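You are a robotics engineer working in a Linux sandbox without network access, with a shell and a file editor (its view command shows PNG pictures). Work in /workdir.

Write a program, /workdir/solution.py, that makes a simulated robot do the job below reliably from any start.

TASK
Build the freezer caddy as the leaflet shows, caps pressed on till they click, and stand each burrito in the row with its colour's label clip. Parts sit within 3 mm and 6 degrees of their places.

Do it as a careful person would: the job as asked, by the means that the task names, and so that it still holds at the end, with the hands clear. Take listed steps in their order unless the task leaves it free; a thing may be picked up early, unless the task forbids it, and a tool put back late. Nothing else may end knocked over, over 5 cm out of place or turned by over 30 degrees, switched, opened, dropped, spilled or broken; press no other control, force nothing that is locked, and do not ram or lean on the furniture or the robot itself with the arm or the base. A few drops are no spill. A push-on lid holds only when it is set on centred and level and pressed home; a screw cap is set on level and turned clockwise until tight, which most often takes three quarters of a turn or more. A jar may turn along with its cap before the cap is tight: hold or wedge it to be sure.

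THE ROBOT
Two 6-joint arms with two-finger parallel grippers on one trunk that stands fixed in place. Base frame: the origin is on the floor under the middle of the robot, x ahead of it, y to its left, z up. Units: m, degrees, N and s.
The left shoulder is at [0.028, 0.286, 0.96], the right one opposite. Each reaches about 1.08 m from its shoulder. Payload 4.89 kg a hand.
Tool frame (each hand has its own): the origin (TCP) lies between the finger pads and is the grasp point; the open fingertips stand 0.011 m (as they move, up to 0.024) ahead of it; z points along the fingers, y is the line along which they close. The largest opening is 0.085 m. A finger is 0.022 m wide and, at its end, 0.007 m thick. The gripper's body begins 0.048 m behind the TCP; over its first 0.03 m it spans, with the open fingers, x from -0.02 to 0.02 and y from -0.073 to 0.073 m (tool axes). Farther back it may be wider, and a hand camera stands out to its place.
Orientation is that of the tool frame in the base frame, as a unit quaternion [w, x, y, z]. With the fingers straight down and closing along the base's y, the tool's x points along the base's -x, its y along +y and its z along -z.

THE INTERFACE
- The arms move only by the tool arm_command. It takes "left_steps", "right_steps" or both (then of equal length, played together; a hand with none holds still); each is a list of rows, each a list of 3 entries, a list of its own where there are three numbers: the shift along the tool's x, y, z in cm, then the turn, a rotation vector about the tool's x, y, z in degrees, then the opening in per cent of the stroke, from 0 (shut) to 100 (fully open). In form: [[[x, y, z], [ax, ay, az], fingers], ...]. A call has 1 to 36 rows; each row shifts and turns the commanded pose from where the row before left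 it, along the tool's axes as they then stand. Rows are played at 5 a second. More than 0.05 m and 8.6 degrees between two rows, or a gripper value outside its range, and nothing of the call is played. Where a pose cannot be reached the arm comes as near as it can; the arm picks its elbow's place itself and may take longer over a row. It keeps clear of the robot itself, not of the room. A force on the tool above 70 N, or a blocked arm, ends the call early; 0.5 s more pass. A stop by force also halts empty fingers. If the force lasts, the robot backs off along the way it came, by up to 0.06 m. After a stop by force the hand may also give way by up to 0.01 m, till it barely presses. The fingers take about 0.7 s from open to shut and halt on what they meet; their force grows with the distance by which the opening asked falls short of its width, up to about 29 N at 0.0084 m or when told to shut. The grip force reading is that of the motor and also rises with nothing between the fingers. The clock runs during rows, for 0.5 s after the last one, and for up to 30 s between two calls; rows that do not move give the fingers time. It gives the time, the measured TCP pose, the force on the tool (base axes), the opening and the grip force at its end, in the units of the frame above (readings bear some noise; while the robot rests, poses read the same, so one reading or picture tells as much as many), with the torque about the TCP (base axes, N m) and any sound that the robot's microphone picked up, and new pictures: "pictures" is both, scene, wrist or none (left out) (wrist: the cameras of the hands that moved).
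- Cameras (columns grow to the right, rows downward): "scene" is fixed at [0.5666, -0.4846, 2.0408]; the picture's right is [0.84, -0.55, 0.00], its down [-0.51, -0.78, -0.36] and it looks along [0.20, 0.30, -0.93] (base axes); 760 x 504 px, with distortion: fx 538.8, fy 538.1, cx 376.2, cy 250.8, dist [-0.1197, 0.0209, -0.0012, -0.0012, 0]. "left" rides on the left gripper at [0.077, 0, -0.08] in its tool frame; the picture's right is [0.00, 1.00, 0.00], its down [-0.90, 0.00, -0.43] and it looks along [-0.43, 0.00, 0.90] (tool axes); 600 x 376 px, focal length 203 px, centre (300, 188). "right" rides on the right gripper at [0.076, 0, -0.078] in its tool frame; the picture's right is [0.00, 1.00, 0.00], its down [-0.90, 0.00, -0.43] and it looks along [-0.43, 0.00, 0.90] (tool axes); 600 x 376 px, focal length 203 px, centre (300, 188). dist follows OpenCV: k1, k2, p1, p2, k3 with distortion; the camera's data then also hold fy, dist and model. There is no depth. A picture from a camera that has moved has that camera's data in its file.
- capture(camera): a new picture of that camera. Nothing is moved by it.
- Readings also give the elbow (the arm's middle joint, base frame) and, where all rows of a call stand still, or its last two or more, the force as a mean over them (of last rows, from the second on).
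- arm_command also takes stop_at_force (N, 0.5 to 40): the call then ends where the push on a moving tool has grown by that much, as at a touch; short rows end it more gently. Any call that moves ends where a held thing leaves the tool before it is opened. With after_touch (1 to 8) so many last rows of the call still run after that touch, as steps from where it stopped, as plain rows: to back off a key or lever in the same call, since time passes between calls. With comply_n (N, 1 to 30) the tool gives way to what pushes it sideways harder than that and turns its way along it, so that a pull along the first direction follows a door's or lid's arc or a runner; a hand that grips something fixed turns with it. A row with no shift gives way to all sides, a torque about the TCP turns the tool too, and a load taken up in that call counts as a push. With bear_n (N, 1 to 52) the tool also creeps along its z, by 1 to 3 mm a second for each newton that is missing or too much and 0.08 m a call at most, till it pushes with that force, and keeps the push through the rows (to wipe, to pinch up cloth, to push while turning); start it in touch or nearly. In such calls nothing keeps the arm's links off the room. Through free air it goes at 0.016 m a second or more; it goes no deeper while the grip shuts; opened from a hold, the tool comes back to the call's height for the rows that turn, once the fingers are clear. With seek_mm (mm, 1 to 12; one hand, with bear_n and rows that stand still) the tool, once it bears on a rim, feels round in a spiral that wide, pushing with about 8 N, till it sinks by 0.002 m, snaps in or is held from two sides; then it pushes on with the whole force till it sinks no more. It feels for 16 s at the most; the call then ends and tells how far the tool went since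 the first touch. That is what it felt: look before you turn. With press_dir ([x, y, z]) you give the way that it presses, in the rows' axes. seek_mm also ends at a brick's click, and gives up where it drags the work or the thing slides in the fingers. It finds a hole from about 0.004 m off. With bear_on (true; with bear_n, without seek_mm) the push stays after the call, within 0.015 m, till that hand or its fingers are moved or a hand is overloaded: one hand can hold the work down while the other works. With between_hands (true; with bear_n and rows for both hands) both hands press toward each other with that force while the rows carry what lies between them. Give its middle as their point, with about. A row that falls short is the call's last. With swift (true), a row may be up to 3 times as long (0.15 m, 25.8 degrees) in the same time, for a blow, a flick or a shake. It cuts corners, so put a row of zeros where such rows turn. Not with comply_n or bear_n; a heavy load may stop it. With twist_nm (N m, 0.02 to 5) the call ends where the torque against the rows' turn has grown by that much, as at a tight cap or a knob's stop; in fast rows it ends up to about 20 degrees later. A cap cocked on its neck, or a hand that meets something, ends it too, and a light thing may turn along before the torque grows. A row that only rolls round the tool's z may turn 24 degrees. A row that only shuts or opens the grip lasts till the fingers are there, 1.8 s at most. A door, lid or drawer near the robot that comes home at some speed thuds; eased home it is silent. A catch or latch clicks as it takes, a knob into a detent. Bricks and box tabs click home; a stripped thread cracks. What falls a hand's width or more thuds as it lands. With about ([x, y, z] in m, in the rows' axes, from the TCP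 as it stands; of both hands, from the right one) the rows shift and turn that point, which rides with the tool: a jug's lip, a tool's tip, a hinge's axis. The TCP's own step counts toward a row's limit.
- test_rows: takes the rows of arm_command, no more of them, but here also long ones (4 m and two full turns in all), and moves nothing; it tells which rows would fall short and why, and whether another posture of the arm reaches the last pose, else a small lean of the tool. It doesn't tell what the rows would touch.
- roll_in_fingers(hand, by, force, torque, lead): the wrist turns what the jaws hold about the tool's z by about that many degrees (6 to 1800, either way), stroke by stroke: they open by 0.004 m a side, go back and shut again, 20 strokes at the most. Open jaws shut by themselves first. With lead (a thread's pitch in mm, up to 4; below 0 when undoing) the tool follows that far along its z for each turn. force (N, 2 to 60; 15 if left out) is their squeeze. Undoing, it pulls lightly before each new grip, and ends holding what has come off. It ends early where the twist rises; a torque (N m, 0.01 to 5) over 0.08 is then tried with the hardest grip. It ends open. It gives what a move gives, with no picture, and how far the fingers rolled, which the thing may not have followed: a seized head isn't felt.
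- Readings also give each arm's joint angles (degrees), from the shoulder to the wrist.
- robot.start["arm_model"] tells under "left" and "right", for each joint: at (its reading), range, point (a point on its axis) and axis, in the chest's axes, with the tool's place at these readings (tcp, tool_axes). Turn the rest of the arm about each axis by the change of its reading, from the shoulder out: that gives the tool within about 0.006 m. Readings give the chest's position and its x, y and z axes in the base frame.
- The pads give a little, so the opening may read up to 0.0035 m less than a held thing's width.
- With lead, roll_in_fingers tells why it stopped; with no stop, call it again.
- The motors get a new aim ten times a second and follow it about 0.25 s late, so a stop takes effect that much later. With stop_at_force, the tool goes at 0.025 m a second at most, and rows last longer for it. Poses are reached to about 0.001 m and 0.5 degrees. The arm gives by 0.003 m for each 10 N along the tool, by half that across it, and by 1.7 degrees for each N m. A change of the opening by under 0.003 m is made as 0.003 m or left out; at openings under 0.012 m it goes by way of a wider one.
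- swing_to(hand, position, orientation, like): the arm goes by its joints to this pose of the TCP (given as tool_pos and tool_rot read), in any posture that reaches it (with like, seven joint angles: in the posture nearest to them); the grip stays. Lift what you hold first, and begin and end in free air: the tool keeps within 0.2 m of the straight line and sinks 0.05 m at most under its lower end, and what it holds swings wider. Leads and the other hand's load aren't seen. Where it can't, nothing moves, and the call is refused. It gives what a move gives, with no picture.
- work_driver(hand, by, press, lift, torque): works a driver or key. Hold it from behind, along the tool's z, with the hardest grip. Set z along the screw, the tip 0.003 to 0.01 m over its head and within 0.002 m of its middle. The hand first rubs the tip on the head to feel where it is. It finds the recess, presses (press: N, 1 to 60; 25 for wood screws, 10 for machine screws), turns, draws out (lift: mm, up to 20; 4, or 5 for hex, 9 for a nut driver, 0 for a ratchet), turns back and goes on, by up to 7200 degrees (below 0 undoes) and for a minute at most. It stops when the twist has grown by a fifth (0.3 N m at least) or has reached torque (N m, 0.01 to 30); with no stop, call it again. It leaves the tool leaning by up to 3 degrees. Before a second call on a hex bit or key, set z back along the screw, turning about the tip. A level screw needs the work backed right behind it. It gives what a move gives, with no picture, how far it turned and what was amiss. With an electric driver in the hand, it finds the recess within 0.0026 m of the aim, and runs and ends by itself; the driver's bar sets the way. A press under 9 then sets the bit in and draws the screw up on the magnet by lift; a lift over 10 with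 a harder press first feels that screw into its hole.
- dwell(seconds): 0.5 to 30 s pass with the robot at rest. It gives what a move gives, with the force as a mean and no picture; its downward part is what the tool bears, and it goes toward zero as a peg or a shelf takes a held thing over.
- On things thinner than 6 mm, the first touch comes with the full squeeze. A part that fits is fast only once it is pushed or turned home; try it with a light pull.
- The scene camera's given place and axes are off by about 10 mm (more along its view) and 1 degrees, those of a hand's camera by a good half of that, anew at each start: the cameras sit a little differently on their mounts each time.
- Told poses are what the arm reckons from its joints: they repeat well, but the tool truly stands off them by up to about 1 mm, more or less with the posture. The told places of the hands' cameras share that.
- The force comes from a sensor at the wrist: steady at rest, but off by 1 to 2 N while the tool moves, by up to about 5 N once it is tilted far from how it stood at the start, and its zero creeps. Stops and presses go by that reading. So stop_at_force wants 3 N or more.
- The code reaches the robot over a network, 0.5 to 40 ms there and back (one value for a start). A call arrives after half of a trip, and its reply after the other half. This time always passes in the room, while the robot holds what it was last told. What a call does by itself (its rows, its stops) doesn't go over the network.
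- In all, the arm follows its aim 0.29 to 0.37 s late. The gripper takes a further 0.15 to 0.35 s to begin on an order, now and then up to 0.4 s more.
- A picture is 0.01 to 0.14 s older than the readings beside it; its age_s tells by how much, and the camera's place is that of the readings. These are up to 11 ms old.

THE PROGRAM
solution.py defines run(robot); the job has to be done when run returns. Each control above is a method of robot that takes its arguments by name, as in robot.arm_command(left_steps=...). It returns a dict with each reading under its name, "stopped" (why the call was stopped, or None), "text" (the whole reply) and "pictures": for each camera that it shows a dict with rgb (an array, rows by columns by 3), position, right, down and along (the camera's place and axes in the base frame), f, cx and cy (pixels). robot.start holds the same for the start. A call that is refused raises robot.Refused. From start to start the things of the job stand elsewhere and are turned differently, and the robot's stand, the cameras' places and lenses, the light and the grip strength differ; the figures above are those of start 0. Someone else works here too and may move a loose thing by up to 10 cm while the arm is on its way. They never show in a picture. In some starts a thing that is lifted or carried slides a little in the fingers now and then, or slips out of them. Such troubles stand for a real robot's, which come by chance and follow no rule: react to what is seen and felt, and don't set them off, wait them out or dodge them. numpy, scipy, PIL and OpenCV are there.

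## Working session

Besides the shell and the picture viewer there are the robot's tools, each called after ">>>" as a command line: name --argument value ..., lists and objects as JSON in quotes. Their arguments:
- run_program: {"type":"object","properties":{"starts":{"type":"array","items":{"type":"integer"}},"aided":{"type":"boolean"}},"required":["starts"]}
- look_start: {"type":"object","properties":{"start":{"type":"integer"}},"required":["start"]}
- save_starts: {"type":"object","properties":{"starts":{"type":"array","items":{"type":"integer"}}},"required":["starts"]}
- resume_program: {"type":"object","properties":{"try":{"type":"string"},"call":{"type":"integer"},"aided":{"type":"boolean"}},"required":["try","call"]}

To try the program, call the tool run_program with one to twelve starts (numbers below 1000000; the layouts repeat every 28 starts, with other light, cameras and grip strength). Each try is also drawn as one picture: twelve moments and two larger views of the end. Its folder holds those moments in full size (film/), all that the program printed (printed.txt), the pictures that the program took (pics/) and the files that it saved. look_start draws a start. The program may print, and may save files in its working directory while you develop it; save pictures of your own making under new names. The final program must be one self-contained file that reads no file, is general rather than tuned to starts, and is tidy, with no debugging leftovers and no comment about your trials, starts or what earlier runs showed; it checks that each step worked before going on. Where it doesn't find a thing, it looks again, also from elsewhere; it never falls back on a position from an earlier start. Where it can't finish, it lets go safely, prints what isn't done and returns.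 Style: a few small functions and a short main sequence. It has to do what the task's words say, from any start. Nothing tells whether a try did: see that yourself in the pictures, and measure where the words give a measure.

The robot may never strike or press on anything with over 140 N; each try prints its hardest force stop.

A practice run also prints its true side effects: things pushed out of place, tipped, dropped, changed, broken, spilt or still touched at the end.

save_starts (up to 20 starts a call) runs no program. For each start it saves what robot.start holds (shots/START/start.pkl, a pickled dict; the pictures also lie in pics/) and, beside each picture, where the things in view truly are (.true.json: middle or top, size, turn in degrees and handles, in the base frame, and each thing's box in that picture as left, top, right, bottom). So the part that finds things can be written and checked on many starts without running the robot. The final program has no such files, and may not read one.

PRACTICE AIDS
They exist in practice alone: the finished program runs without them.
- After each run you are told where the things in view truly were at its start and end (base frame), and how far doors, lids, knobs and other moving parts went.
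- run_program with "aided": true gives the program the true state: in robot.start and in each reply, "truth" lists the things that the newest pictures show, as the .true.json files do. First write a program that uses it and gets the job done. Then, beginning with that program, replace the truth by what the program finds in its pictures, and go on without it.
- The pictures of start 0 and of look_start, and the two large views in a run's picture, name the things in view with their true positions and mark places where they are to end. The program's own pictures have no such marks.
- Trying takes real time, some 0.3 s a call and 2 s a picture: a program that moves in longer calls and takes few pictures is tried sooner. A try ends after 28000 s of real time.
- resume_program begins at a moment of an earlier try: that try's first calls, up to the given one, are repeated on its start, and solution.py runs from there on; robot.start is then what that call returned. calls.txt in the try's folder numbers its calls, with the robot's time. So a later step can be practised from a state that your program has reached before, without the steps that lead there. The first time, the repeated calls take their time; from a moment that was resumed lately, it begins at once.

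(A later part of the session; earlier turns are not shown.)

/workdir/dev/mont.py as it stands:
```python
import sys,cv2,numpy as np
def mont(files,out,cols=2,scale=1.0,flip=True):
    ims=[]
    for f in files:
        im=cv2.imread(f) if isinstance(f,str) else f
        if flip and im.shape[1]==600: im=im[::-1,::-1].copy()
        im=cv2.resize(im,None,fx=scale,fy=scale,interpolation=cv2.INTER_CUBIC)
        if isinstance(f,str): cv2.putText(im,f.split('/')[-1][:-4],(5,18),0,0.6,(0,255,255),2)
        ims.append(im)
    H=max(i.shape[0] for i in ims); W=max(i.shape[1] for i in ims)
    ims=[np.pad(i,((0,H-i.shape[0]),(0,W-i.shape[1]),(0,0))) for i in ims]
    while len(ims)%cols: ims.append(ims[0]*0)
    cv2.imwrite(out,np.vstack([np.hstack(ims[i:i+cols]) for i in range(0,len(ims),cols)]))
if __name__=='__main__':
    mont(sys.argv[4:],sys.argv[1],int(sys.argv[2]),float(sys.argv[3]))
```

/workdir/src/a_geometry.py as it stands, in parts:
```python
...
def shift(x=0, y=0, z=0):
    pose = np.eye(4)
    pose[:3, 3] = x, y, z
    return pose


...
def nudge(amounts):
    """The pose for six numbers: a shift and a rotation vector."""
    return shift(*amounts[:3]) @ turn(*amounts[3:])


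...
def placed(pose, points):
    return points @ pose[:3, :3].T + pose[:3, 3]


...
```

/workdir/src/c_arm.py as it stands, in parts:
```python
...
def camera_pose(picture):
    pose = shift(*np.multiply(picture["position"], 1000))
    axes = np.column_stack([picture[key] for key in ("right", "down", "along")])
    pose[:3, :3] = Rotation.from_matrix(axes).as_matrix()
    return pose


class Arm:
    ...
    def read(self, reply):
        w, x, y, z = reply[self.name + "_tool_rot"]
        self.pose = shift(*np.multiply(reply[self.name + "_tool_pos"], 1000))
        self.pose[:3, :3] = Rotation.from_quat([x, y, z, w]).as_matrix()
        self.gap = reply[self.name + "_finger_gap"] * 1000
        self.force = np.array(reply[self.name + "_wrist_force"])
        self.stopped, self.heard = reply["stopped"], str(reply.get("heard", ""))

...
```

>>> run_program --starts '[0,3,9,11,14,15,18,22,23,26]' --aided true

```text
start 0: the program ran to its end; ended at 114 s after 39 calls; force stops 0; side effects: none; picture: runs/011_start0/film.png
truly, at the start (base frame, m): caddy base middle [0.81, -0.026, 0.951], turned -72.0 degrees; side panel middle [0.723, 0.182, 0.948], turned -72.0 degrees; end panel middle [0.627, 0.152, 0.948], turned -72.0 degrees; short divider middle [0.82, -0.267, 0.948], turned -66.0 degrees; side panel middle [0.77, 0.198, 0.948], turned -72.0 degrees; end panel middle [0.675, 0.167, 0.948], turned -72.0 degrees; short divider middle [0.865, -0.246, 0.948], turned -66.0 degrees; long divider middle [0.911, -0.225, 0.948], turned -66.0 degrees; label clip middle [0.723, -0.158, 0.927], turned 28.0 degrees; frozen burrito middle [0.58, 0.289, 0.931], turned 14.0 degrees; frozen burrito middle [0.646, 0.336, 0.931], turned 19.0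 degrees; frozen burrito middle [0.74, 0.394, 0.931], turned 41.0 degrees; label clip middle [0.723, -0.326, 0.927], turned -66.0 degrees; frozen burrito middle [0.82, -0.444, 0.931], turned 19.0 degrees; frozen burrito middle [0.887, -0.416, 0.931], turned -161.0 degrees; frozen burrito middle [1.077, -0.383, 0.931], turned 177.0 degrees
truly, at the end (base frame, m): caddy base middle [0.81, -0.026, 0.951], turned -72.0 degrees; side panel middle [0.723, 0.182, 0.948], turned -72.0 degrees; end panel middle [0.627, 0.152, 0.948], turned -72.0 degrees; short divider middle [0.82, -0.267, 0.948], turned -66.0 degrees; side panel middle [0.77, 0.198, 0.948], turned -72.0 degrees; end panel middle [0.675, 0.167, 0.948], turned -72.0 degrees; short divider middle [0.865, -0.246, 0.948], turned -66.0 degrees; long divider middle [0.911, -0.225, 0.948], turned -66.0 degrees; label clip middle [0.723, -0.158, 0.927], turned 28.0 degrees; frozen burrito middle [0.58, 0.289, 0.931], turned 14.0 degrees; frozen burrito middle [0.646, 0.336, 0.931], turned 19.0 degrees; frozen burrito middle [0.74, 0.394, 0.931], turned 41.0 degrees; label clip middle [0.723, -0.326, 0.927], turned -66.0 degrees; frozen burrito middle [0.82, -0.444, 0.931], turned 19.0 degrees; frozen burrito middle [0.887, -0.416, 0.931], turned -161.0 degrees; frozen burrito middle [1.077, -0.383, 0.931], turned 177.0 degrees

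start 3: the program ran to its end; ended at 110 s after 39 calls; force stops 0; side effects: none; picture: runs/011_start3/film.png
truly, at the start (base frame, m): caddy base middle [0.775, 0.08, 0.951], turned -72.0 degrees; side panel middle [0.687, 0.288, 0.948], turned -72.0 degrees; end panel middle [0.592, 0.258, 0.948], turned -72.0 degrees; short divider middle [0.777, -0.155, 0.948], turned -72.0 degrees; side panel middle [0.735, 0.304, 0.948], turned -72.0 degrees; end panel middle [0.64, 0.273, 0.948], turned -72.0 degrees; short divider middle [0.825, -0.14, 0.948], turned -72.0 degrees; long divider middle [0.872, -0.125, 0.948], turned -72.0 degrees; label clip middle [0.665, -0.061, 0.927], turned -144.0 degrees; frozen burrito middle [0.543, 0.403, 0.931], turned 18.0 degrees; frozen burrito middle [0.611, 0.442, 0.931], turned 19.0 degrees; frozen burrito middle [0.746, 0.484, 0.931], turned 3.0 degrees; label clip middle [0.979, -0.184, 0.927], turned -133.0 degrees; frozen burrito middle [0.781, -0.346, 0.931], turned 11.0 degrees; frozen burrito middle [0.852, -0.31, 0.931], turned -161.0 degrees; frozen burrito middle [1.044, -0.239, 0.931], turned -179.0 degrees
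truly, at the end (base frame, m): caddy base middle [0.775, 0.08, 0.951], turned -72.0 degrees; side panel middle [0.687, 0.288, 0.948], turned -72.0 degrees; end panel middle [0.592, 0.258, 0.948], turned -72.0 degrees; short divider middle [0.777, -0.155, 0.948], turned -72.0 degrees; side panel middle [0.735, 0.304, 0.948], turned -72.0 degrees; end panel middle [0.64, 0.273, 0.948], turned -72.0 degrees; short divider middle [0.825, -0.14, 0.948], turned -72.0 degrees; long divider middle [0.872, -0.125, 0.948], turned -72.0 degrees; label clip middle [0.665, -0.061, 0.927], turned -144.0 degrees; frozen burrito middle [0.543, 0.403, 0.931], turned 18.0 degrees; frozen burrito middle [0.611, 0.442, 0.931], turned 19.0 degrees; frozen burrito middle [0.746, 0.484, 0.931], turned 3.0 degrees; label clip middle [0.979, -0.184, 0.927], turned -133.0 degrees; frozen burrito middle [0.781, -0.346, 0.931], turned 11.0 degrees; frozen burrito middle [0.852, -0.31, 0.931], turned -161.0 degrees; frozen burrito middle [1.044, -0.239, 0.931], turned -179.0 degrees

start 9: the program ran to its end; ended at 118 s after 39 calls; force stops 0; side effects: none; picture: runs/011_start9/film.png
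truly, at the start (base frame, m): caddy base middle [0.846, -0.061, 0.951], turned -72.0 degrees; side panel middle [0.758, 0.147, 0.948], turned -72.0 degrees; end panel middle [0.663, 0.117, 0.948], turned -72.0 degrees; short divider middle [0.859, -0.302, 0.948], turned -64.0 degrees; side panel middle [0.806, 0.162, 0.948], turned -72.0 degrees; end panel middle [0.71, 0.132, 0.948], turned -72.0 degrees; short divider middle [0.904, -0.28, 0.948], turned -64.0 degrees; long divider middle [0.949, -0.258, 0.948], turned -64.0 degrees; label clip middle [0.786, -0.376, 0.927], turned -87.0 degrees; frozen burrito middle [0.609, 0.278, 0.931], turned 14.0 degrees; frozen burrito middle [0.681, 0.301, 0.931], turned 19.0 degrees; frozen burrito middle [0.828, 0.357, 0.931], turned 28.0 degrees; label clip middle [0.781, -0.203, 0.927], turned 150.0 degrees; frozen burrito middle [0.85, -0.474, 0.931], turned 13.0 degrees; frozen burrito middle [0.923, -0.451, 0.931], turned -161.0 degrees; frozen burrito middle [1.092, -0.388, 0.931], turned -141.0 degrees
truly, at the end (base frame, m): caddy base middle [0.846, -0.061, 0.951], turned -72.0 degrees; side panel middle [0.758, 0.147, 0.948], turned -72.0 degrees; end panel middle [0.663, 0.117, 0.948], turned -72.0 degrees; short divider middle [0.859, -0.302, 0.948], turned -64.0 degrees; side panel middle [0.806, 0.162, 0.948], turned -72.0 degrees; end panel middle [0.71, 0.132, 0.948], turned -72.0 degrees; short divider middle [0.904, -0.28, 0.948], turned -64.0 degrees; long divider middle [0.949, -0.258, 0.948], turned -64.0 degrees; label clip middle [0.786, -0.376, 0.927], turned -87.0 degrees; frozen burrito middle [0.609, 0.278, 0.931], turned 14.0 degrees; frozen burrito middle [0.681, 0.301, 0.931], turned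 19.0 degrees; frozen burrito middle [0.828, 0.357, 0.931], turned 28.0 degrees; label clip middle [0.781, -0.203, 0.927], turned 150.0 degrees; frozen burrito middle [0.85, -0.474, 0.931], turned 13.0 degrees; frozen burrito middle [0.923, -0.451, 0.931], turned -161.0 degrees; frozen burrito middle [1.092, -0.388, 0.931], turned -141.0 degrees

start 11: the program ran to its end; ended at 119 s after 39 calls; force stops 0; side effects: none; picture: runs/011_start11/film.png
truly, at the start (base frame, m): caddy base middle [0.846, -0.061, 0.951], turned -72.0 degrees; side panel middle [0.758, 0.147, 0.948], turned -72.0 degrees; end panel middle [0.663, 0.116, 0.948], turned -72.0 degrees; short divider middle [0.848, -0.297, 0.948], turned -72.0 degrees; side panel middle [0.806, 0.162, 0.948], turned -72.0 degrees; end panel middle [0.71, 0.132, 0.948], turned -72.0 degrees; short divider middle [0.896, -0.282, 0.948], turned -72.0 degrees; long divider middle [0.943, -0.266, 0.948], turned -72.0 degrees; label clip middle [0.712, -0.226, 0.927], turned -52.0 degrees; frozen burrito middle [0.609, 0.278, 0.931], turned 14.0 degrees; frozen burrito middle [0.869, 0.299, 0.931], turned 57.0 degrees; frozen burrito middle [0.739, 0.357, 0.931], turned 27.0 degrees; label clip middle [0.802, -0.215, 0.927], turned 172.0 degrees; frozen burrito middle [0.85, -0.475, 0.931], turned 13.0 degrees; frozen burrito middle [0.935, -0.461, 0.931], turned -158.0 degrees; frozen burrito middle [1.141, -0.379, 0.931], turned -125.0 degrees
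truly, at the end (base frame, m): caddy base middle [0.846, -0.061, 0.951], turned -72.0 degrees; side panel middle [0.758, 0.147, 0.948], turned -72.0 degrees; end panel middle [0.663, 0.116, 0.948], turned -72.0 degrees; short divider middle [0.848, -0.297, 0.948], turned -72.0 degrees; side panel middle [0.806, 0.162, 0.948], turned -72.0 degrees; end panel middle [0.71, 0.132, 0.948], turned -72.0 degrees; short divider middle [0.896, -0.282, 0.948], turned -72.0 degrees; long divider middle [0.943, -0.266, 0.948], turned -72.0 degrees; label clip middle [0.712, -0.226, 0.927], turned -52.0 degrees; frozen burrito middle [0.609, 0.278, 0.931], turned 14.0 degrees; frozen burrito middle [0.869, 0.299, 0.931], turned 57.0 degrees; frozen burrito middle [0.739, 0.357, 0.931], turned 27.0 degrees; label clip middle [0.802, -0.215, 0.927], turned 172.0 degrees; frozen burrito middle [0.85, -0.475, 0.931], turned 13.0 degrees; frozen burrito middle [0.935, -0.461, 0.931], turned -158.0 degrees; frozen burrito middle [1.141, -0.379, 0.931], turned -125.0 degrees

start 14: the program ran to its end; ended at 110 s after 39 calls; force stops 0; side effects: none; picture: runs/011_start14/film.png
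truly, at the start (base frame, m): caddy base middle [0.81, 0.116, 0.951], turned -72.0 degrees; side panel middle [0.723, 0.324, 0.948], turned -72.0 degrees; end panel middle [0.627, 0.293, 0.948], turned -72.0 degrees; short divider middle [0.813, -0.12, 0.948], turned -72.0 degrees; side panel middle [0.77, 0.339, 0.948], turned -72.0 degrees; end panel middle [0.675, 0.308, 0.948], turned -72.0 degrees; short divider middle [0.86, -0.105, 0.948], turned -72.0 degrees; long divider middle [0.908, -0.089, 0.948], turned -72.0 degrees; label clip middle [0.745, -0.149, 0.935], turned -99.0 degrees; frozen burrito middle [0.578, 0.445, 0.931], turned 14.0 degrees; frozen burrito middle [0.773, 0.521, 0.931], turned 45.0 degrees; frozen burrito middle [0.676, 0.492, 0.931], turned 32.0 degrees; label clip middle [0.694, -0.054, 0.927], turned 160.0 degrees; frozen burrito middle [0.83, -0.311, 0.931], turned 21.0 degrees; frozen burrito middle [0.887, -0.275, 0.931], turned -161.0 degrees; frozen burrito middle [1.053, -0.196, 0.931], turned -159.0 degrees
truly, at the end (base frame, m): caddy base middle [0.81, 0.116, 0.951], turned -72.0 degrees; side panel middle [0.723, 0.324, 0.948], turned -72.0 degrees; end panel middle [0.627, 0.293, 0.948], turned -72.0 degrees; short divider middle [0.813, -0.12, 0.948], turned -72.0 degrees; side panel middle [0.77, 0.339, 0.948], turned -72.0 degrees; end panel middle [0.675, 0.308, 0.948], turned -72.0 degrees; short divider middle [0.86, -0.105, 0.948], turned -72.0 degrees; long divider middle [0.908, -0.089, 0.948], turned -72.0 degrees; label clip middle [0.745, -0.149, 0.935], turned -99.0 degrees; frozen burrito middle [0.578, 0.445, 0.931], turned 14.0 degrees; frozen burrito middle [0.773, 0.521, 0.931], turned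 45.0 degrees; frozen burrito middle [0.676, 0.492, 0.931], turned 32.0 degrees; label clip middle [0.694, -0.054, 0.927], turned 160.0 degrees; frozen burrito middle [0.83, -0.311, 0.931], turned 21.0 degrees; frozen burrito middle [0.887, -0.275, 0.931], turned -161.0 degrees; frozen burrito middle [1.053, -0.196, 0.931], turned -159.0 degrees

start 15: the program ran to its end; ended at 113 s after 39 calls; force stops 0; side effects: none; picture: runs/011_start15/film.png
truly, at the start (base frame, m): caddy base middle [0.81, -0.026, 0.951], turned -72.0 degrees; side panel middle [0.723, 0.182, 0.948], turned -72.0 degrees; end panel middle [0.627, 0.152, 0.948], turned -72.0 degrees; short divider middle [0.813, -0.261, 0.948], turned -72.0 degrees; side panel middle [0.77, 0.198, 0.948], turned -72.0 degrees; end panel middle [0.675, 0.167, 0.948], turned -72.0 degrees; short divider middle [0.86, -0.246, 0.948], turned -72.0 degrees; long divider middle [0.908, -0.231, 0.948], turned -72.0 degrees; label clip middle [0.728, -0.133, 0.915], turned 105.0 degrees; frozen burrito middle [0.573, 0.313, 0.931], turned 14.0 degrees; frozen burrito middle [0.646, 0.336, 0.931], turned 19.0 degrees; frozen burrito middle [0.809, 0.373, 0.931], turned -8.0 degrees; label clip middle [0.743, -0.356, 0.927], turned -73.0 degrees; frozen burrito middle [0.815, -0.447, 0.931], turned 11.0 degrees; frozen burrito middle [0.887, -0.416, 0.931], turned -161.0 degrees; frozen burrito middle [1.072, -0.333, 0.931], turned -129.0 degrees
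truly, at the end (base frame, m): caddy base middle [0.81, -0.026, 0.951], turned -72.0 degrees; side panel middle [0.723, 0.182, 0.948], turned -72.0 degrees; end panel middle [0.627, 0.152, 0.948], turned -72.0 degrees; short divider middle [0.813, -0.261, 0.948], turned -72.0 degrees; side panel middle [0.77, 0.198, 0.948], turned -72.0 degrees; end panel middle [0.675, 0.167, 0.948], turned -72.0 degrees; short divider middle [0.86, -0.246, 0.948], turned -72.0 degrees; long divider middle [0.908, -0.231, 0.948], turned -72.0 degrees; label clip middle [0.728, -0.133, 0.915], turned 105.0 degrees; frozen burrito middle [0.573, 0.313, 0.931], turned 14.0 degrees; frozen burrito middle [0.646, 0.336, 0.931], turned 19.0 degrees; frozen burrito middle [0.809, 0.373, 0.931], turned -8.0 degrees; label clip middle [0.743, -0.356, 0.927], turned -73.0 degrees; frozen burrito middle [0.815, -0.447, 0.931], turned 11.0 degrees; frozen burrito middle [0.887, -0.416, 0.931], turned -161.0 degrees; frozen burrito middle [1.072, -0.333, 0.931], turned -129.0 degrees

start 18: the program ran to its end; ended at 114 s after 39 calls; force stops 0; side effects: none; picture: runs/011_start18/film.png
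truly, at the start (base frame, m): caddy base middle [0.843, 0.005, 0.951], turned -69.0 degrees; side panel middle [0.758, 0.218, 0.948], turned -72.0 degrees; end panel middle [0.663, 0.187, 0.948], turned -72.0 degrees; short divider middle [0.848, -0.226, 0.948], turned -72.0 degrees; side panel middle [0.806, 0.233, 0.948], turned -72.0 degrees; end panel middle [0.71, 0.203, 0.948], turned -72.0 degrees; short divider middle [0.896, -0.211, 0.948], turned -72.0 degrees; long divider middle [0.943, -0.195, 0.948], turned -72.0 degrees; label clip middle [0.714, -0.147, 0.927], turned -82.0 degrees; frozen burrito middle [0.62, 0.326, 0.931], turned 15.0 degrees; frozen burrito middle [0.681, 0.372, 0.931], turned 19.0 degrees; frozen burrito middle [0.891, 0.366, 0.931], turned -7.0 degrees; label clip middle [0.771, -0.323, 0.915], turned -152.0 degrees; frozen burrito middle [0.859, -0.423, 0.931], turned 12.0 degrees; frozen burrito middle [0.923, -0.38, 0.931], turned -161.0 degrees; frozen burrito middle [1.039, -0.314, 0.931], turned -147.0 degrees
truly, at the end (base frame, m): caddy base middle [0.843, 0.005, 0.951], turned -69.0 degrees; side panel middle [0.758, 0.218, 0.948], turned -72.0 degrees; end panel middle [0.663, 0.187, 0.948], turned -72.0 degrees; short divider middle [0.848, -0.226, 0.948], turned -72.0 degrees; side panel middle [0.806, 0.233, 0.948], turned -72.0 degrees; end panel middle [0.71, 0.203, 0.948], turned -72.0 degrees; short divider middle [0.896, -0.211, 0.948], turned -72.0 degrees; long divider middle [0.943, -0.195, 0.948], turned -72.0 degrees; label clip middle [0.714, -0.147, 0.927], turned -82.0 degrees; frozen burrito middle [0.62, 0.326, 0.931], turned 15.0 degrees; frozen burrito middle [0.681, 0.372, 0.931], turned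 19.0 degrees; frozen burrito middle [0.891, 0.366, 0.931], turned -7.0 degrees; label clip middle [0.771, -0.323, 0.915], turned -152.0 degrees; frozen burrito middle [0.859, -0.423, 0.931], turned 12.0 degrees; frozen burrito middle [0.923, -0.38, 0.931], turned -161.0 degrees; frozen burrito middle [1.039, -0.314, 0.931], turned -147.0 degrees

start 22: the program ran to its end; ended at 114 s after 39 calls; force stops 0; side effects: none; picture: runs/011_start22/film.png
truly, at the start (base frame, m): caddy base middle [0.81, 0.045, 0.951], turned -72.0 degrees; side panel middle [0.723, 0.253, 0.948], turned -72.0 degrees; end panel middle [0.627, 0.222, 0.948], turned -72.0 degrees; short divider middle [0.813, -0.191, 0.948], turned -72.0 degrees; side panel middle [0.77, 0.268, 0.948], turned -72.0 degrees; end panel middle [0.675, 0.238, 0.948], turned -72.0 degrees; short divider middle [0.86, -0.175, 0.948], turned -72.0 degrees; long divider middle [0.908, -0.16, 0.948], turned -72.0 degrees; label clip middle [0.932, -0.087, 0.915], turned -59.0 degrees; frozen burrito middle [0.574, 0.384, 0.931], turned 14.0 degrees; frozen burrito middle [0.646, 0.407, 0.931], turned 19.0 degrees; frozen burrito middle [0.808, 0.474, 0.931], turned 14.0 degrees; label clip middle [0.75, -0.234, 0.935], turned 99.0 degrees; frozen burrito middle [0.815, -0.368, 0.931], turned 13.0 degrees; frozen burrito middle [0.887, -0.345, 0.931], turned -161.0 degrees; frozen burrito middle [1.093, -0.286, 0.931], turned -143.0 degrees
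truly, at the end (base frame, m): caddy base middle [0.81, 0.045, 0.951], turned -72.0 degrees; side panel middle [0.723, 0.253, 0.948], turned -72.0 degrees; end panel middle [0.627, 0.222, 0.948], turned -72.0 degrees; short divider middle [0.813, -0.191, 0.948], turned -72.0 degrees; side panel middle [0.77, 0.268, 0.948], turned -72.0 degrees; end panel middle [0.675, 0.238, 0.948], turned -72.0 degrees; short divider middle [0.86, -0.175, 0.948], turned -72.0 degrees; long divider middle [0.908, -0.16, 0.948], turned -72.0 degrees; label clip middle [0.932, -0.087, 0.915], turned -59.0 degrees; frozen burrito middle [0.574, 0.384, 0.931], turned 14.0 degrees; frozen burrito middle [0.646, 0.407, 0.931], turned 19.0 degrees; frozen burrito middle [0.808, 0.474, 0.931], turned 14.0 degrees; label clip middle [0.75, -0.234, 0.935], turned 99.0 degrees; frozen burrito middle [0.815, -0.368, 0.931], turned 13.0 degrees; frozen burrito middle [0.887, -0.345, 0.931], turned -161.0 degrees; frozen burrito middle [1.093, -0.286, 0.931], turned -143.0 degrees

start 23: the program ran to its end; ended at 113 s after 39 calls; force stops 0; side effects: none; picture: runs/011_start23/film.png
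truly, at the start (base frame, m): caddy base middle [0.81, 0.045, 0.951], turned -72.0 degrees; side panel middle [0.723, 0.253, 0.948], turned -72.0 degrees; end panel middle [0.627, 0.223, 0.948], turned -72.0 degrees; short divider middle [0.813, -0.191, 0.948], turned -72.0 degrees; side panel middle [0.77, 0.268, 0.948], turned -72.0 degrees; end panel middle [0.675, 0.238, 0.948], turned -72.0 degrees; short divider middle [0.86, -0.175, 0.948], turned -72.0 degrees; long divider middle [0.908, -0.16, 0.948], turned -72.0 degrees; label clip middle [0.693, -0.1, 0.915], turned -87.0 degrees; frozen burrito middle [0.575, 0.373, 0.931], turned 11.0 degrees; frozen burrito middle [0.646, 0.407, 0.931], turned 19.0 degrees; frozen burrito middle [0.771, 0.416, 0.931], turned 53.0 degrees; label clip middle [1.018, -0.232, 0.927], turned 37.0 degrees; frozen burrito middle [0.825, -0.393, 0.931], turned 4.0 degrees; frozen burrito middle [0.887, -0.345, 0.931], turned -161.0 degrees; frozen burrito middle [0.96, -0.322, 0.931], turned -158.0 degrees
truly, at the end (base frame, m): caddy base middle [0.81, 0.045, 0.951], turned -72.0 degrees; side panel middle [0.723, 0.253, 0.948], turned -72.0 degrees; end panel middle [0.627, 0.223, 0.948], turned -72.0 degrees; short divider middle [0.813, -0.191, 0.948], turned -72.0 degrees; side panel middle [0.77, 0.268, 0.948], turned -72.0 degrees; end panel middle [0.675, 0.238, 0.948], turned -72.0 degrees; short divider middle [0.86, -0.175, 0.948], turned -72.0 degrees; long divider middle [0.908, -0.16, 0.948], turned -72.0 degrees; label clip middle [0.693, -0.1, 0.915], turned -87.0 degrees; frozen burrito middle [0.575, 0.373, 0.931], turned 11.0 degrees; frozen burrito middle [0.646, 0.407, 0.931], turned 19.0 degrees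; frozen burrito middle [0.771, 0.416, 0.931], turned 53.0 degrees; label clip middle [1.018, -0.232, 0.927], turned 37.0 degrees; frozen burrito middle [0.825, -0.393, 0.931], turned 4.0 degrees; frozen burrito middle [0.887, -0.345, 0.931], turned -161.0 degrees; frozen burrito middle [0.96, -0.322, 0.931], turned -158.0 degrees

start 26: the program ran to its end; ended at 112 s after 39 calls; force stops 0; side effects: none; picture: runs/011_start26/film.png
truly, at the start (base frame, m): caddy base middle [0.775, 0.08, 0.951], turned -72.0 degrees; side panel middle [0.687, 0.288, 0.948], turned -72.0 degrees; end panel middle [0.592, 0.258, 0.948], turned -72.0 degrees; short divider middle [0.777, -0.155, 0.948], turned -72.0 degrees; side panel middle [0.735, 0.304, 0.948], turned -72.0 degrees; end panel middle [0.64, 0.273, 0.948], turned -72.0 degrees; short divider middle [0.825, -0.14, 0.948], turned -72.0 degrees; long divider middle [0.872, -0.125, 0.948], turned -72.0 degrees; label clip middle [0.968, -0.104, 0.927], turned 158.0 degrees; frozen burrito middle [0.547, 0.405, 0.931], turned 13.0 degrees; frozen burrito middle [0.611, 0.442, 0.931], turned 19.0 degrees; frozen burrito middle [0.827, 0.448, 0.931], turned 38.0 degrees; label clip middle [0.694, -0.112, 0.927], turned -72.0 degrees; frozen burrito middle [0.782, -0.335, 0.931], turned 15.0 degrees; frozen burrito middle [0.864, -0.322, 0.931], turned -152.0 degrees; frozen burrito middle [1.014, -0.262, 0.931], turned -146.0 degrees
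truly, at the end (base frame, m): caddy base middle [0.775, 0.08, 0.951], turned -72.0 degrees; side panel middle [0.687, 0.288, 0.948], turned -72.0 degrees; end panel middle [0.592, 0.258, 0.948], turned -72.0 degrees; short divider middle [0.777, -0.155, 0.948], turned -72.0 degrees; side panel middle [0.735, 0.304, 0.948], turned -72.0 degrees; end panel middle [0.64, 0.273, 0.948], turned -72.0 degrees; short divider middle [0.825, -0.14, 0.948], turned -72.0 degrees; long divider middle [0.872, -0.125, 0.948], turned -72.0 degrees; label clip middle [0.968, -0.104, 0.927], turned 158.0 degrees; frozen burrito middle [0.547, 0.405, 0.931], turned 13.0 degrees; frozen burrito middle [0.611, 0.442, 0.931], turned 19.0 degrees; frozen burrito middle [0.827, 0.448, 0.931], turned 38.0 degrees; label clip middle [0.694, -0.112, 0.927], turned -72.0 degrees; frozen burrito middle [0.782, -0.335, 0.931], turned 15.0 degrees; frozen burrito middle [0.864, -0.322, 0.931], turned -152.0 degrees; frozen burrito middle [1.014, -0.262, 0.931], turned -146.0 degrees
```

```bash
cd /workdir; ls runs; python3 - <<'E'
import pickle,glob,cv2,sys
sys.path.insert(0,'dev')
from mont import mont
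ims=[]
for f in sorted(glob.glob('runs/0[12]*/log.pkl')):
    L=pickle.load(open(f,'rb'))
    for i in (5,13): 
        im=L[i]['pic']['rgb'][...,::-1].copy()[::-1,::-1].copy()[100:]; cv2.putText(im,f[9:-8],(5,18),0,0.6,(0,255,255),2); ims.append(im)
mont(ims,'v/a.png',3,0.95,False)
E
```

```text
003_start22
004_start3
005_start3
006_start3
007_start3
008_start3
009_start3
010_start19
011_start0
011_start11
011_start14
011_start15
011_start18
011_start22
011_start23
011_start26
011_start3
011_start9
```

View /workdir/v/a.png

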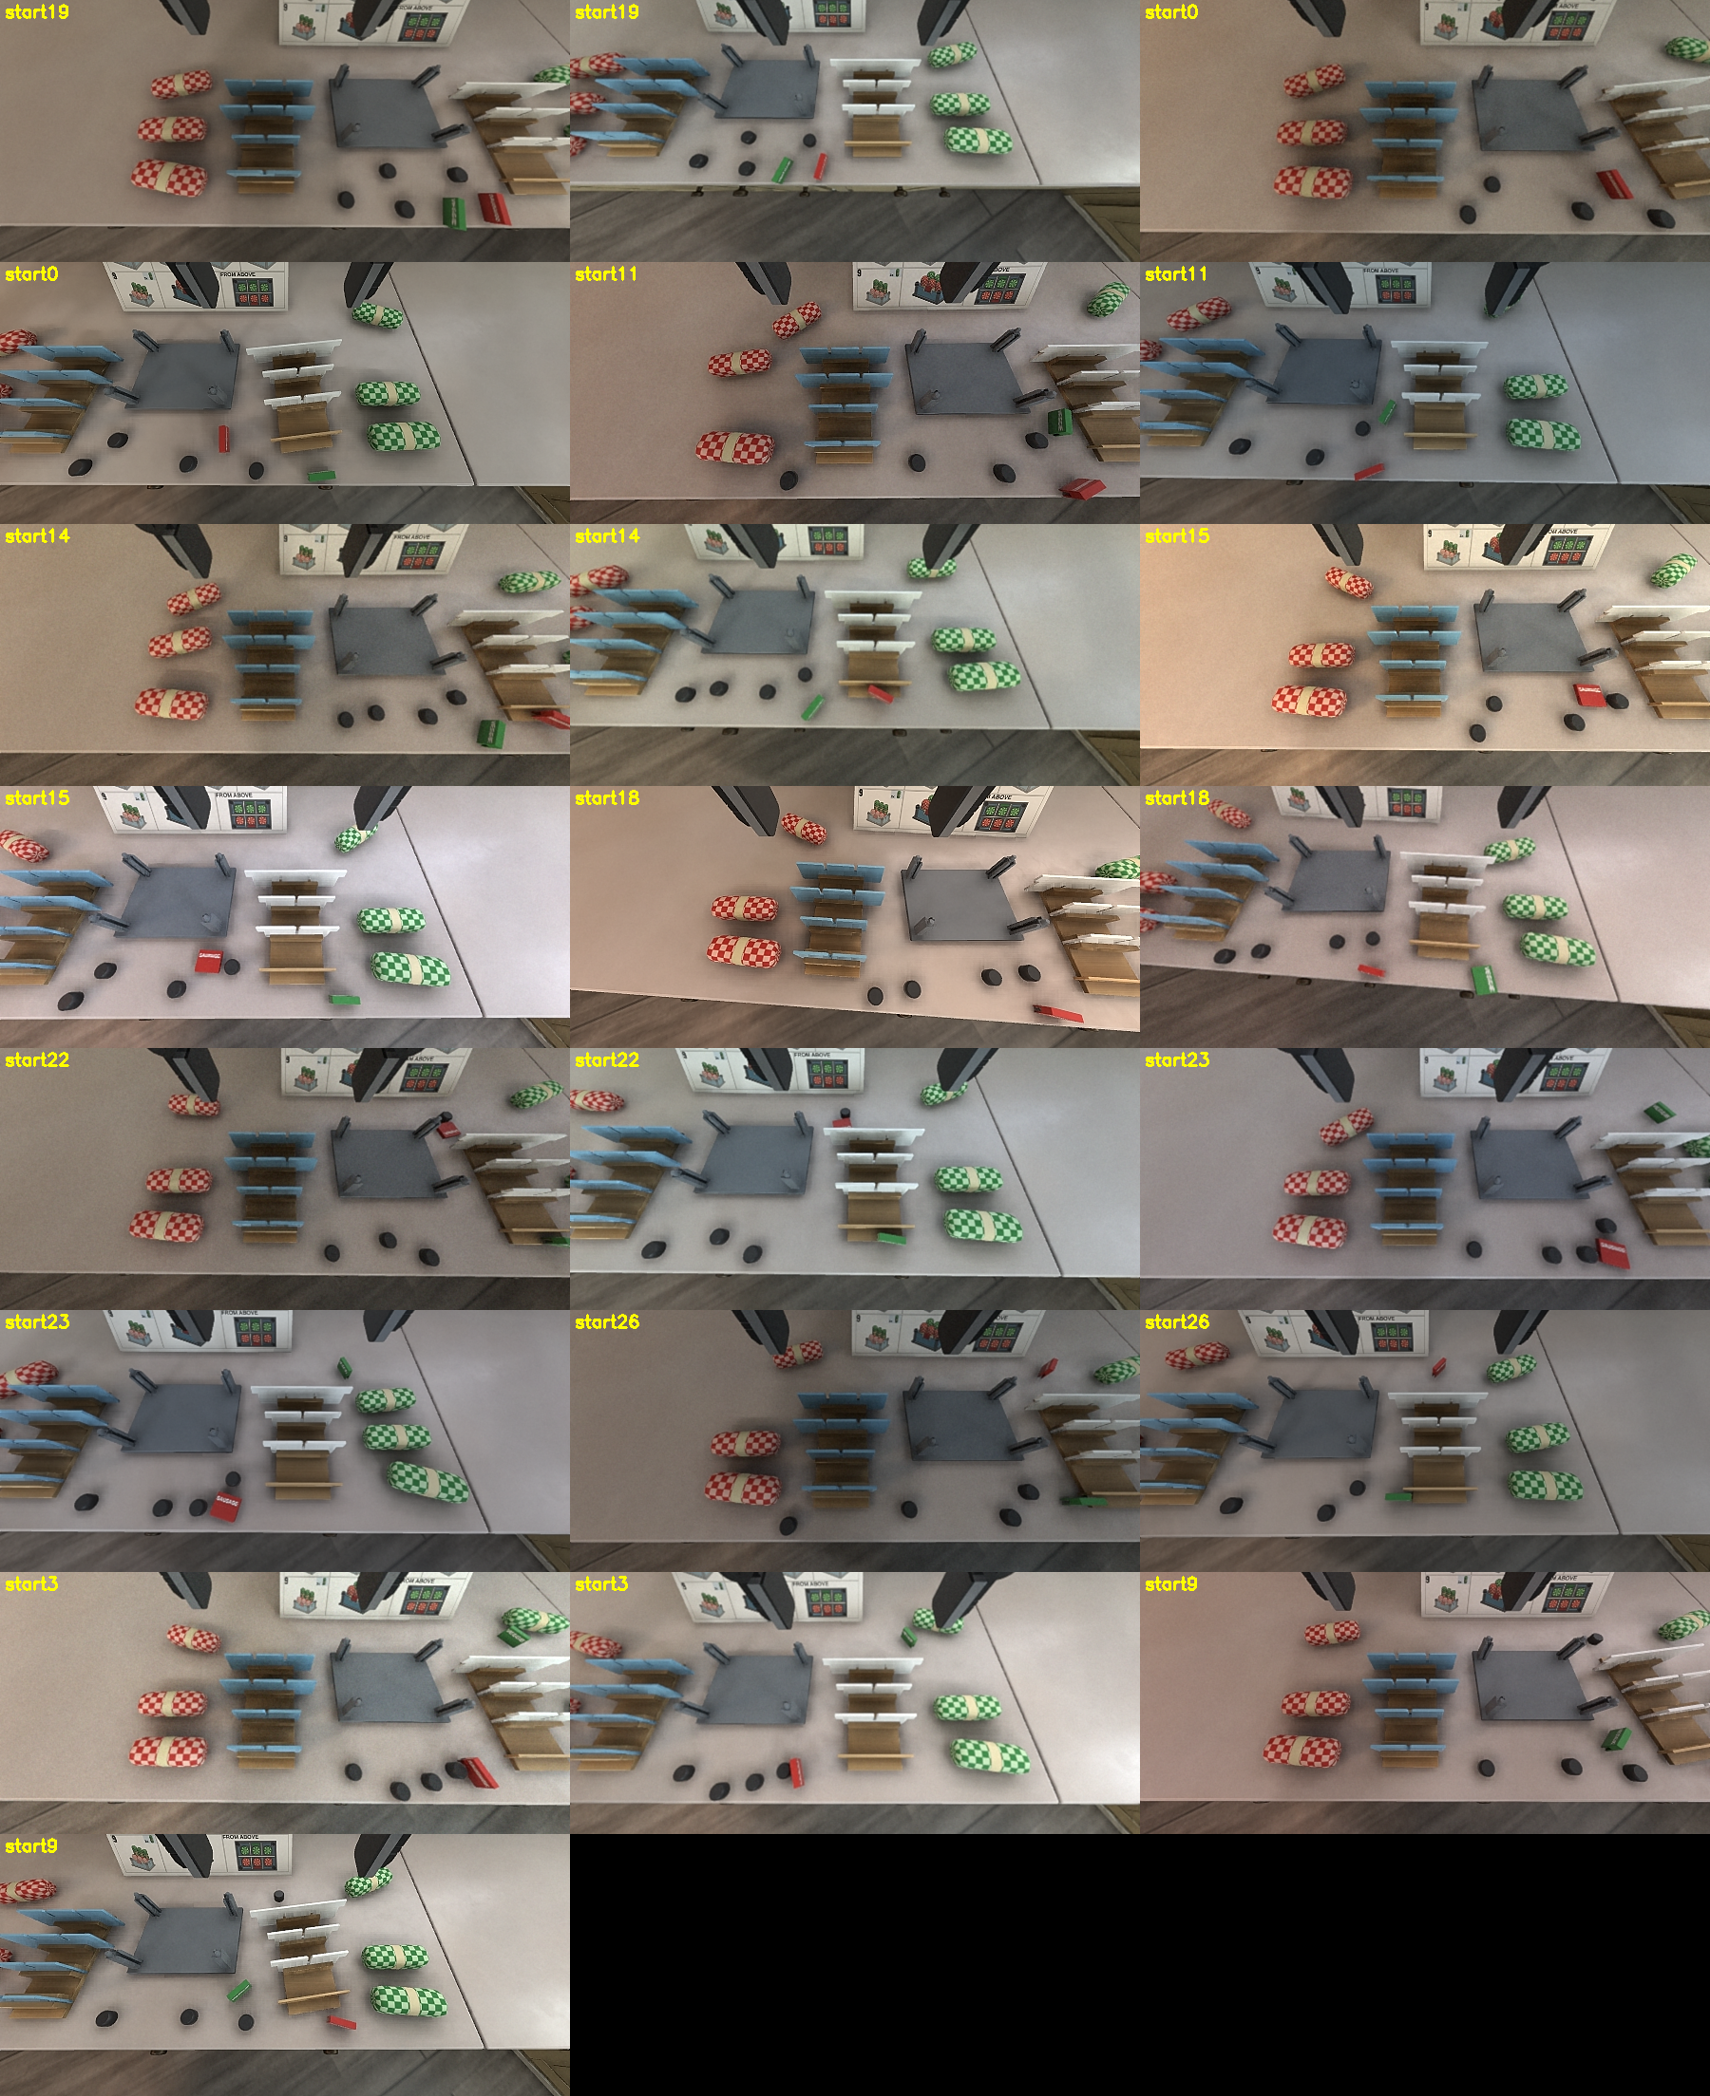

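```bash
cd /workdir; cat > src/b_shapes.py <<'E'


# ---------------------------------------------------------------- shapes

def block(x, y, z):
    """The corners of a box; a side is a range, or a width about zero."""
    return np.array(list(product(*[s if np.ndim(s) else (-s / 2, s / 2) for s in (x, y, z)])), float)


def lathe(profile, x=0, y=0):
    angles = np.radians(np.arange(0, 360, 15))
    return np.array([(x + r * np.cos(a), y + r * np.sin(a), z) for r, z in profile for a in angles])


class Shape:
    """Convex pieces. Their boxes, with edges rounded off, stand in for them in tests of room and sight."""

    def __init__(self, name, colour, pieces, rounding=0):
        self.name, self.colour, self.pieces, self.rounding = name, colour, pieces, rounding
        low, high = np.array([p.min(0) for p in pieces]), np.array([p.max(0) for p in pieces])
        self.middles, self.halves = (low + high) / 2, (high - low) / 2
        self.corners = np.vstack(pieces)
        self.radius = norm(self.corners, axis=1).max()

    def distance(self, points):
        outside = abs(points[:, None] - self.middles) - self.halves + self.rounding
        return (norm(np.maximum(outside, 0), axis=2) + np.minimum(outside.max(2), 0)).min(1) - self.rounding

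    def entry(self, eye, rays):
        """After how many of its lengths each ray meets each piece."""
        rays = np.where(abs(rays) < 1e-6, 1e-6, rays)[:, None]
        middle, half = (self.middles - eye) / rays, (self.halves - self.rounding / 6) / abs(rays)
        near, far = (middle - half).max(2), (middle + half).min(2)
        return np.where((near < far) & (far > 0), near, np.inf)

    @lru_cache
    def balls(self):
        """Balls that fill the shape, as rows of x, y, z and radius."""
        balls = []
        for middle, half in zip(self.middles, self.halves):
            radius = half.min()
            axes = [np.linspace(radius - h, h - radius, int(np.ceil(2 * (h - radius) / max(radius, 6))) + 1)
                    for h in half]
            balls += [(*(middle + p), radius) for p in product(*axes)]
            balls += [(*(middle + p), self.rounding) for p in block(*2 * (half - self.rounding))]
        return np.unique(np.round(balls, 2), axis=0)


def panel(name, colour, length, ears=0):
    pieces = [block(length, 4, 60)] + [block(length + 2 * ears, 4, (10.5, 30))] * (ears > 0)
    return Shape(name, colour, pieces)


CORNERS = list(product((-1, 1), (1, -1)))
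BASE = Shape("base", "grey", [block(200, 144, (0, 12))]
             + [block((76 * x, 92 * x), (48 * y, 64 * y), (12, 72)) for x, y in CORNERS]
             + [lathe([(4, 72), (4, 77), (3.5, 79), (2, 80.5)], 86 * x, 58 * y) for x, y in CORNERS])
SIDE_PANEL, END_PANEL = panel("side panel", "blue", 161), panel("end panel", "blue", 105)
SHORT_DIVIDER, LONG_DIVIDER = panel("short divider", "white", 107, 10.5), panel("long divider", "white", 163, 10.5)
CAP = Shape("cap", "black", [lathe([(11, -8), (12, -7), (12, 5), (11.2, 7.1), (9, 8)])], 4)
CLIP = {colour: Shape(colour + " clip", colour, [block(40, 10, 34)]) for colour in ("red", "green")}
ROLL = lathe([(r, z * end) for r, z in ((21, 38), (19, 46), (14.5, 52), (8, 55)) for end in (-1, 1)])
BURRITO = {colour: Shape(colour + " burrito", colour, [ROLL], 19) for colour in ("red", "green")}
RACK = Shape("rack", "wood", [block(80, 197, (0, 8))] + [block(80, (y - 8, y + 8), (8, 33)) for y in (-75, -25, 25, 75)])
LEAFLET = Shape("leaflet", "white", [block(400, 4, (0, 300))])

FOREARM = Shape("forearm", "", [block(84, 84, (0, 435))], 42)
WRIST_JOINTS = Shape("wrist", "", [block((-58, 145), 88, 88)], 40)
WRIST_BEAM = Shape("wrist", "", [block(88, (-58, SIDE_BEAM := 140), 88)], 40)
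PALM = Shape("palm", "", [block(76, 76, (-300, -78)), block((35, 100), 42, (-118, -72)),
                          block((-58, -26), 42, (-122, -72))], 10)


def fingertip(gap):
    """How far the fingertips stand ahead of the tool point."""
    return np.sqrt(57 ** 2 - (gap / 2 - 5.7) ** 2) - 32.5


@lru_cache
def fingers(gap):
    half, tip = gap / 2, fingertip(gap)
    pieces = [block(40, 2 * max(half + 34, 64), (-80, tip - 62))]
    for s in (-1, 1):
        pieces += [block(22, (s * half, s * (half + 7.5)), (tip - 38, tip)),
                   block(16, (s * (half + 7), s * (half + 13)), (tip - 38, tip - 6)),
                   block(40, (s * max(half - 12, 0), s * (half + 32)), (tip - 62, tip - 38))]
    return Shape("fingers", "", pieces)


class Frame:
    """A pose, given relative to whatever holds it."""

    def __init__(self, local, holder=None):
        self.local, self.holder = local, holder

    @property
    def pose(self):
        return self.holder.pose @ self.local if self.holder else self.local

    def attach(self, holder):
        self.local, self.holder = inv(holder.pose) @ self.pose if holder else self.pose, holder


class Thing(Frame):
    def __init__(self, shape, local, holder=None):
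        super().__init__(local, holder)
        self.shape = shape


def clearance(movers, obstacles):
    """The least distance between two sets of things."""
    least = 50
    for mover in movers:
        balls = mover.shape.balls()
        centres = placed(mover.pose, balls[:, :3])
        for thing in obstacles:
            local = placed(inv(thing.pose), centres)
            near = norm(local, axis=1) < thing.shape.radius + balls[:, 3] + least
            if near.any():
                least = min(least, (thing.shape.distance(local[near]) - balls[near, 3]).min())
    return least
E
cat > dev/t5.py <<'E'
exec(open('../src/a_geometry.py').read()); exec(open('../src/b_shapes.py').read()); exec(open('../src/c_arm.py').read())
import pickle
from mont import mont
L=pickle.load(open('../runs/008_start3/log.pkl','rb')); par=pickle.load(open('par3.pkl','rb'))
def tool(r,h):
    w,x,y,z=r[h+'_tool_rot']; T=shift(*np.array(r[h+'_tool_pos'])*1000); T[:3,:3]=Rotation.from_quat([x,y,z,w]).as_matrix(); return T
ims=[]
for l in L:
    if l['tag'] not in('clip shown','cap1 grasp','clip pre'): continue
    h=l['cam']; C=camera_pose(l['pic'])@nudge([par[h+k] for k in 'xyzabc'])
    K=4 if l['tag']=='clip shown' else 2
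    im=cv2.resize(l['pic']['rgb'][...,::-1],None,fx=K,fy=K,interpolation=cv2.INTER_CUBIC)
    im=(255*(im/255.)**0.6).astype('u1')
    o='right' if l['tag']=='clip shown' else h
    T=tool(l['r'],o); g=l['r'][o+'_finger_gap']*1000
    for p in fingers(g).pieces+PALM.pieces:
        Q=placed(inv(C)@T,p)
        if Q[:,2].min()<5: continue
        uv=(Q[:,:2]/Q[:,2:]*203.3+[300,188])*K+K/2-.5
        cv2.polylines(im,[cv2.convexHull(uv.round().astype('i4'))],True,(0,255,255),1)
    im=im[::-1,::-1]
    ims.append(im[:950,900:1650] if K==4 else im[:750,225:975])
mont(ims,'../v/a.png',3,0.8,False)
E
cd dev; python3 t5.py
```

```text
(no output)
```

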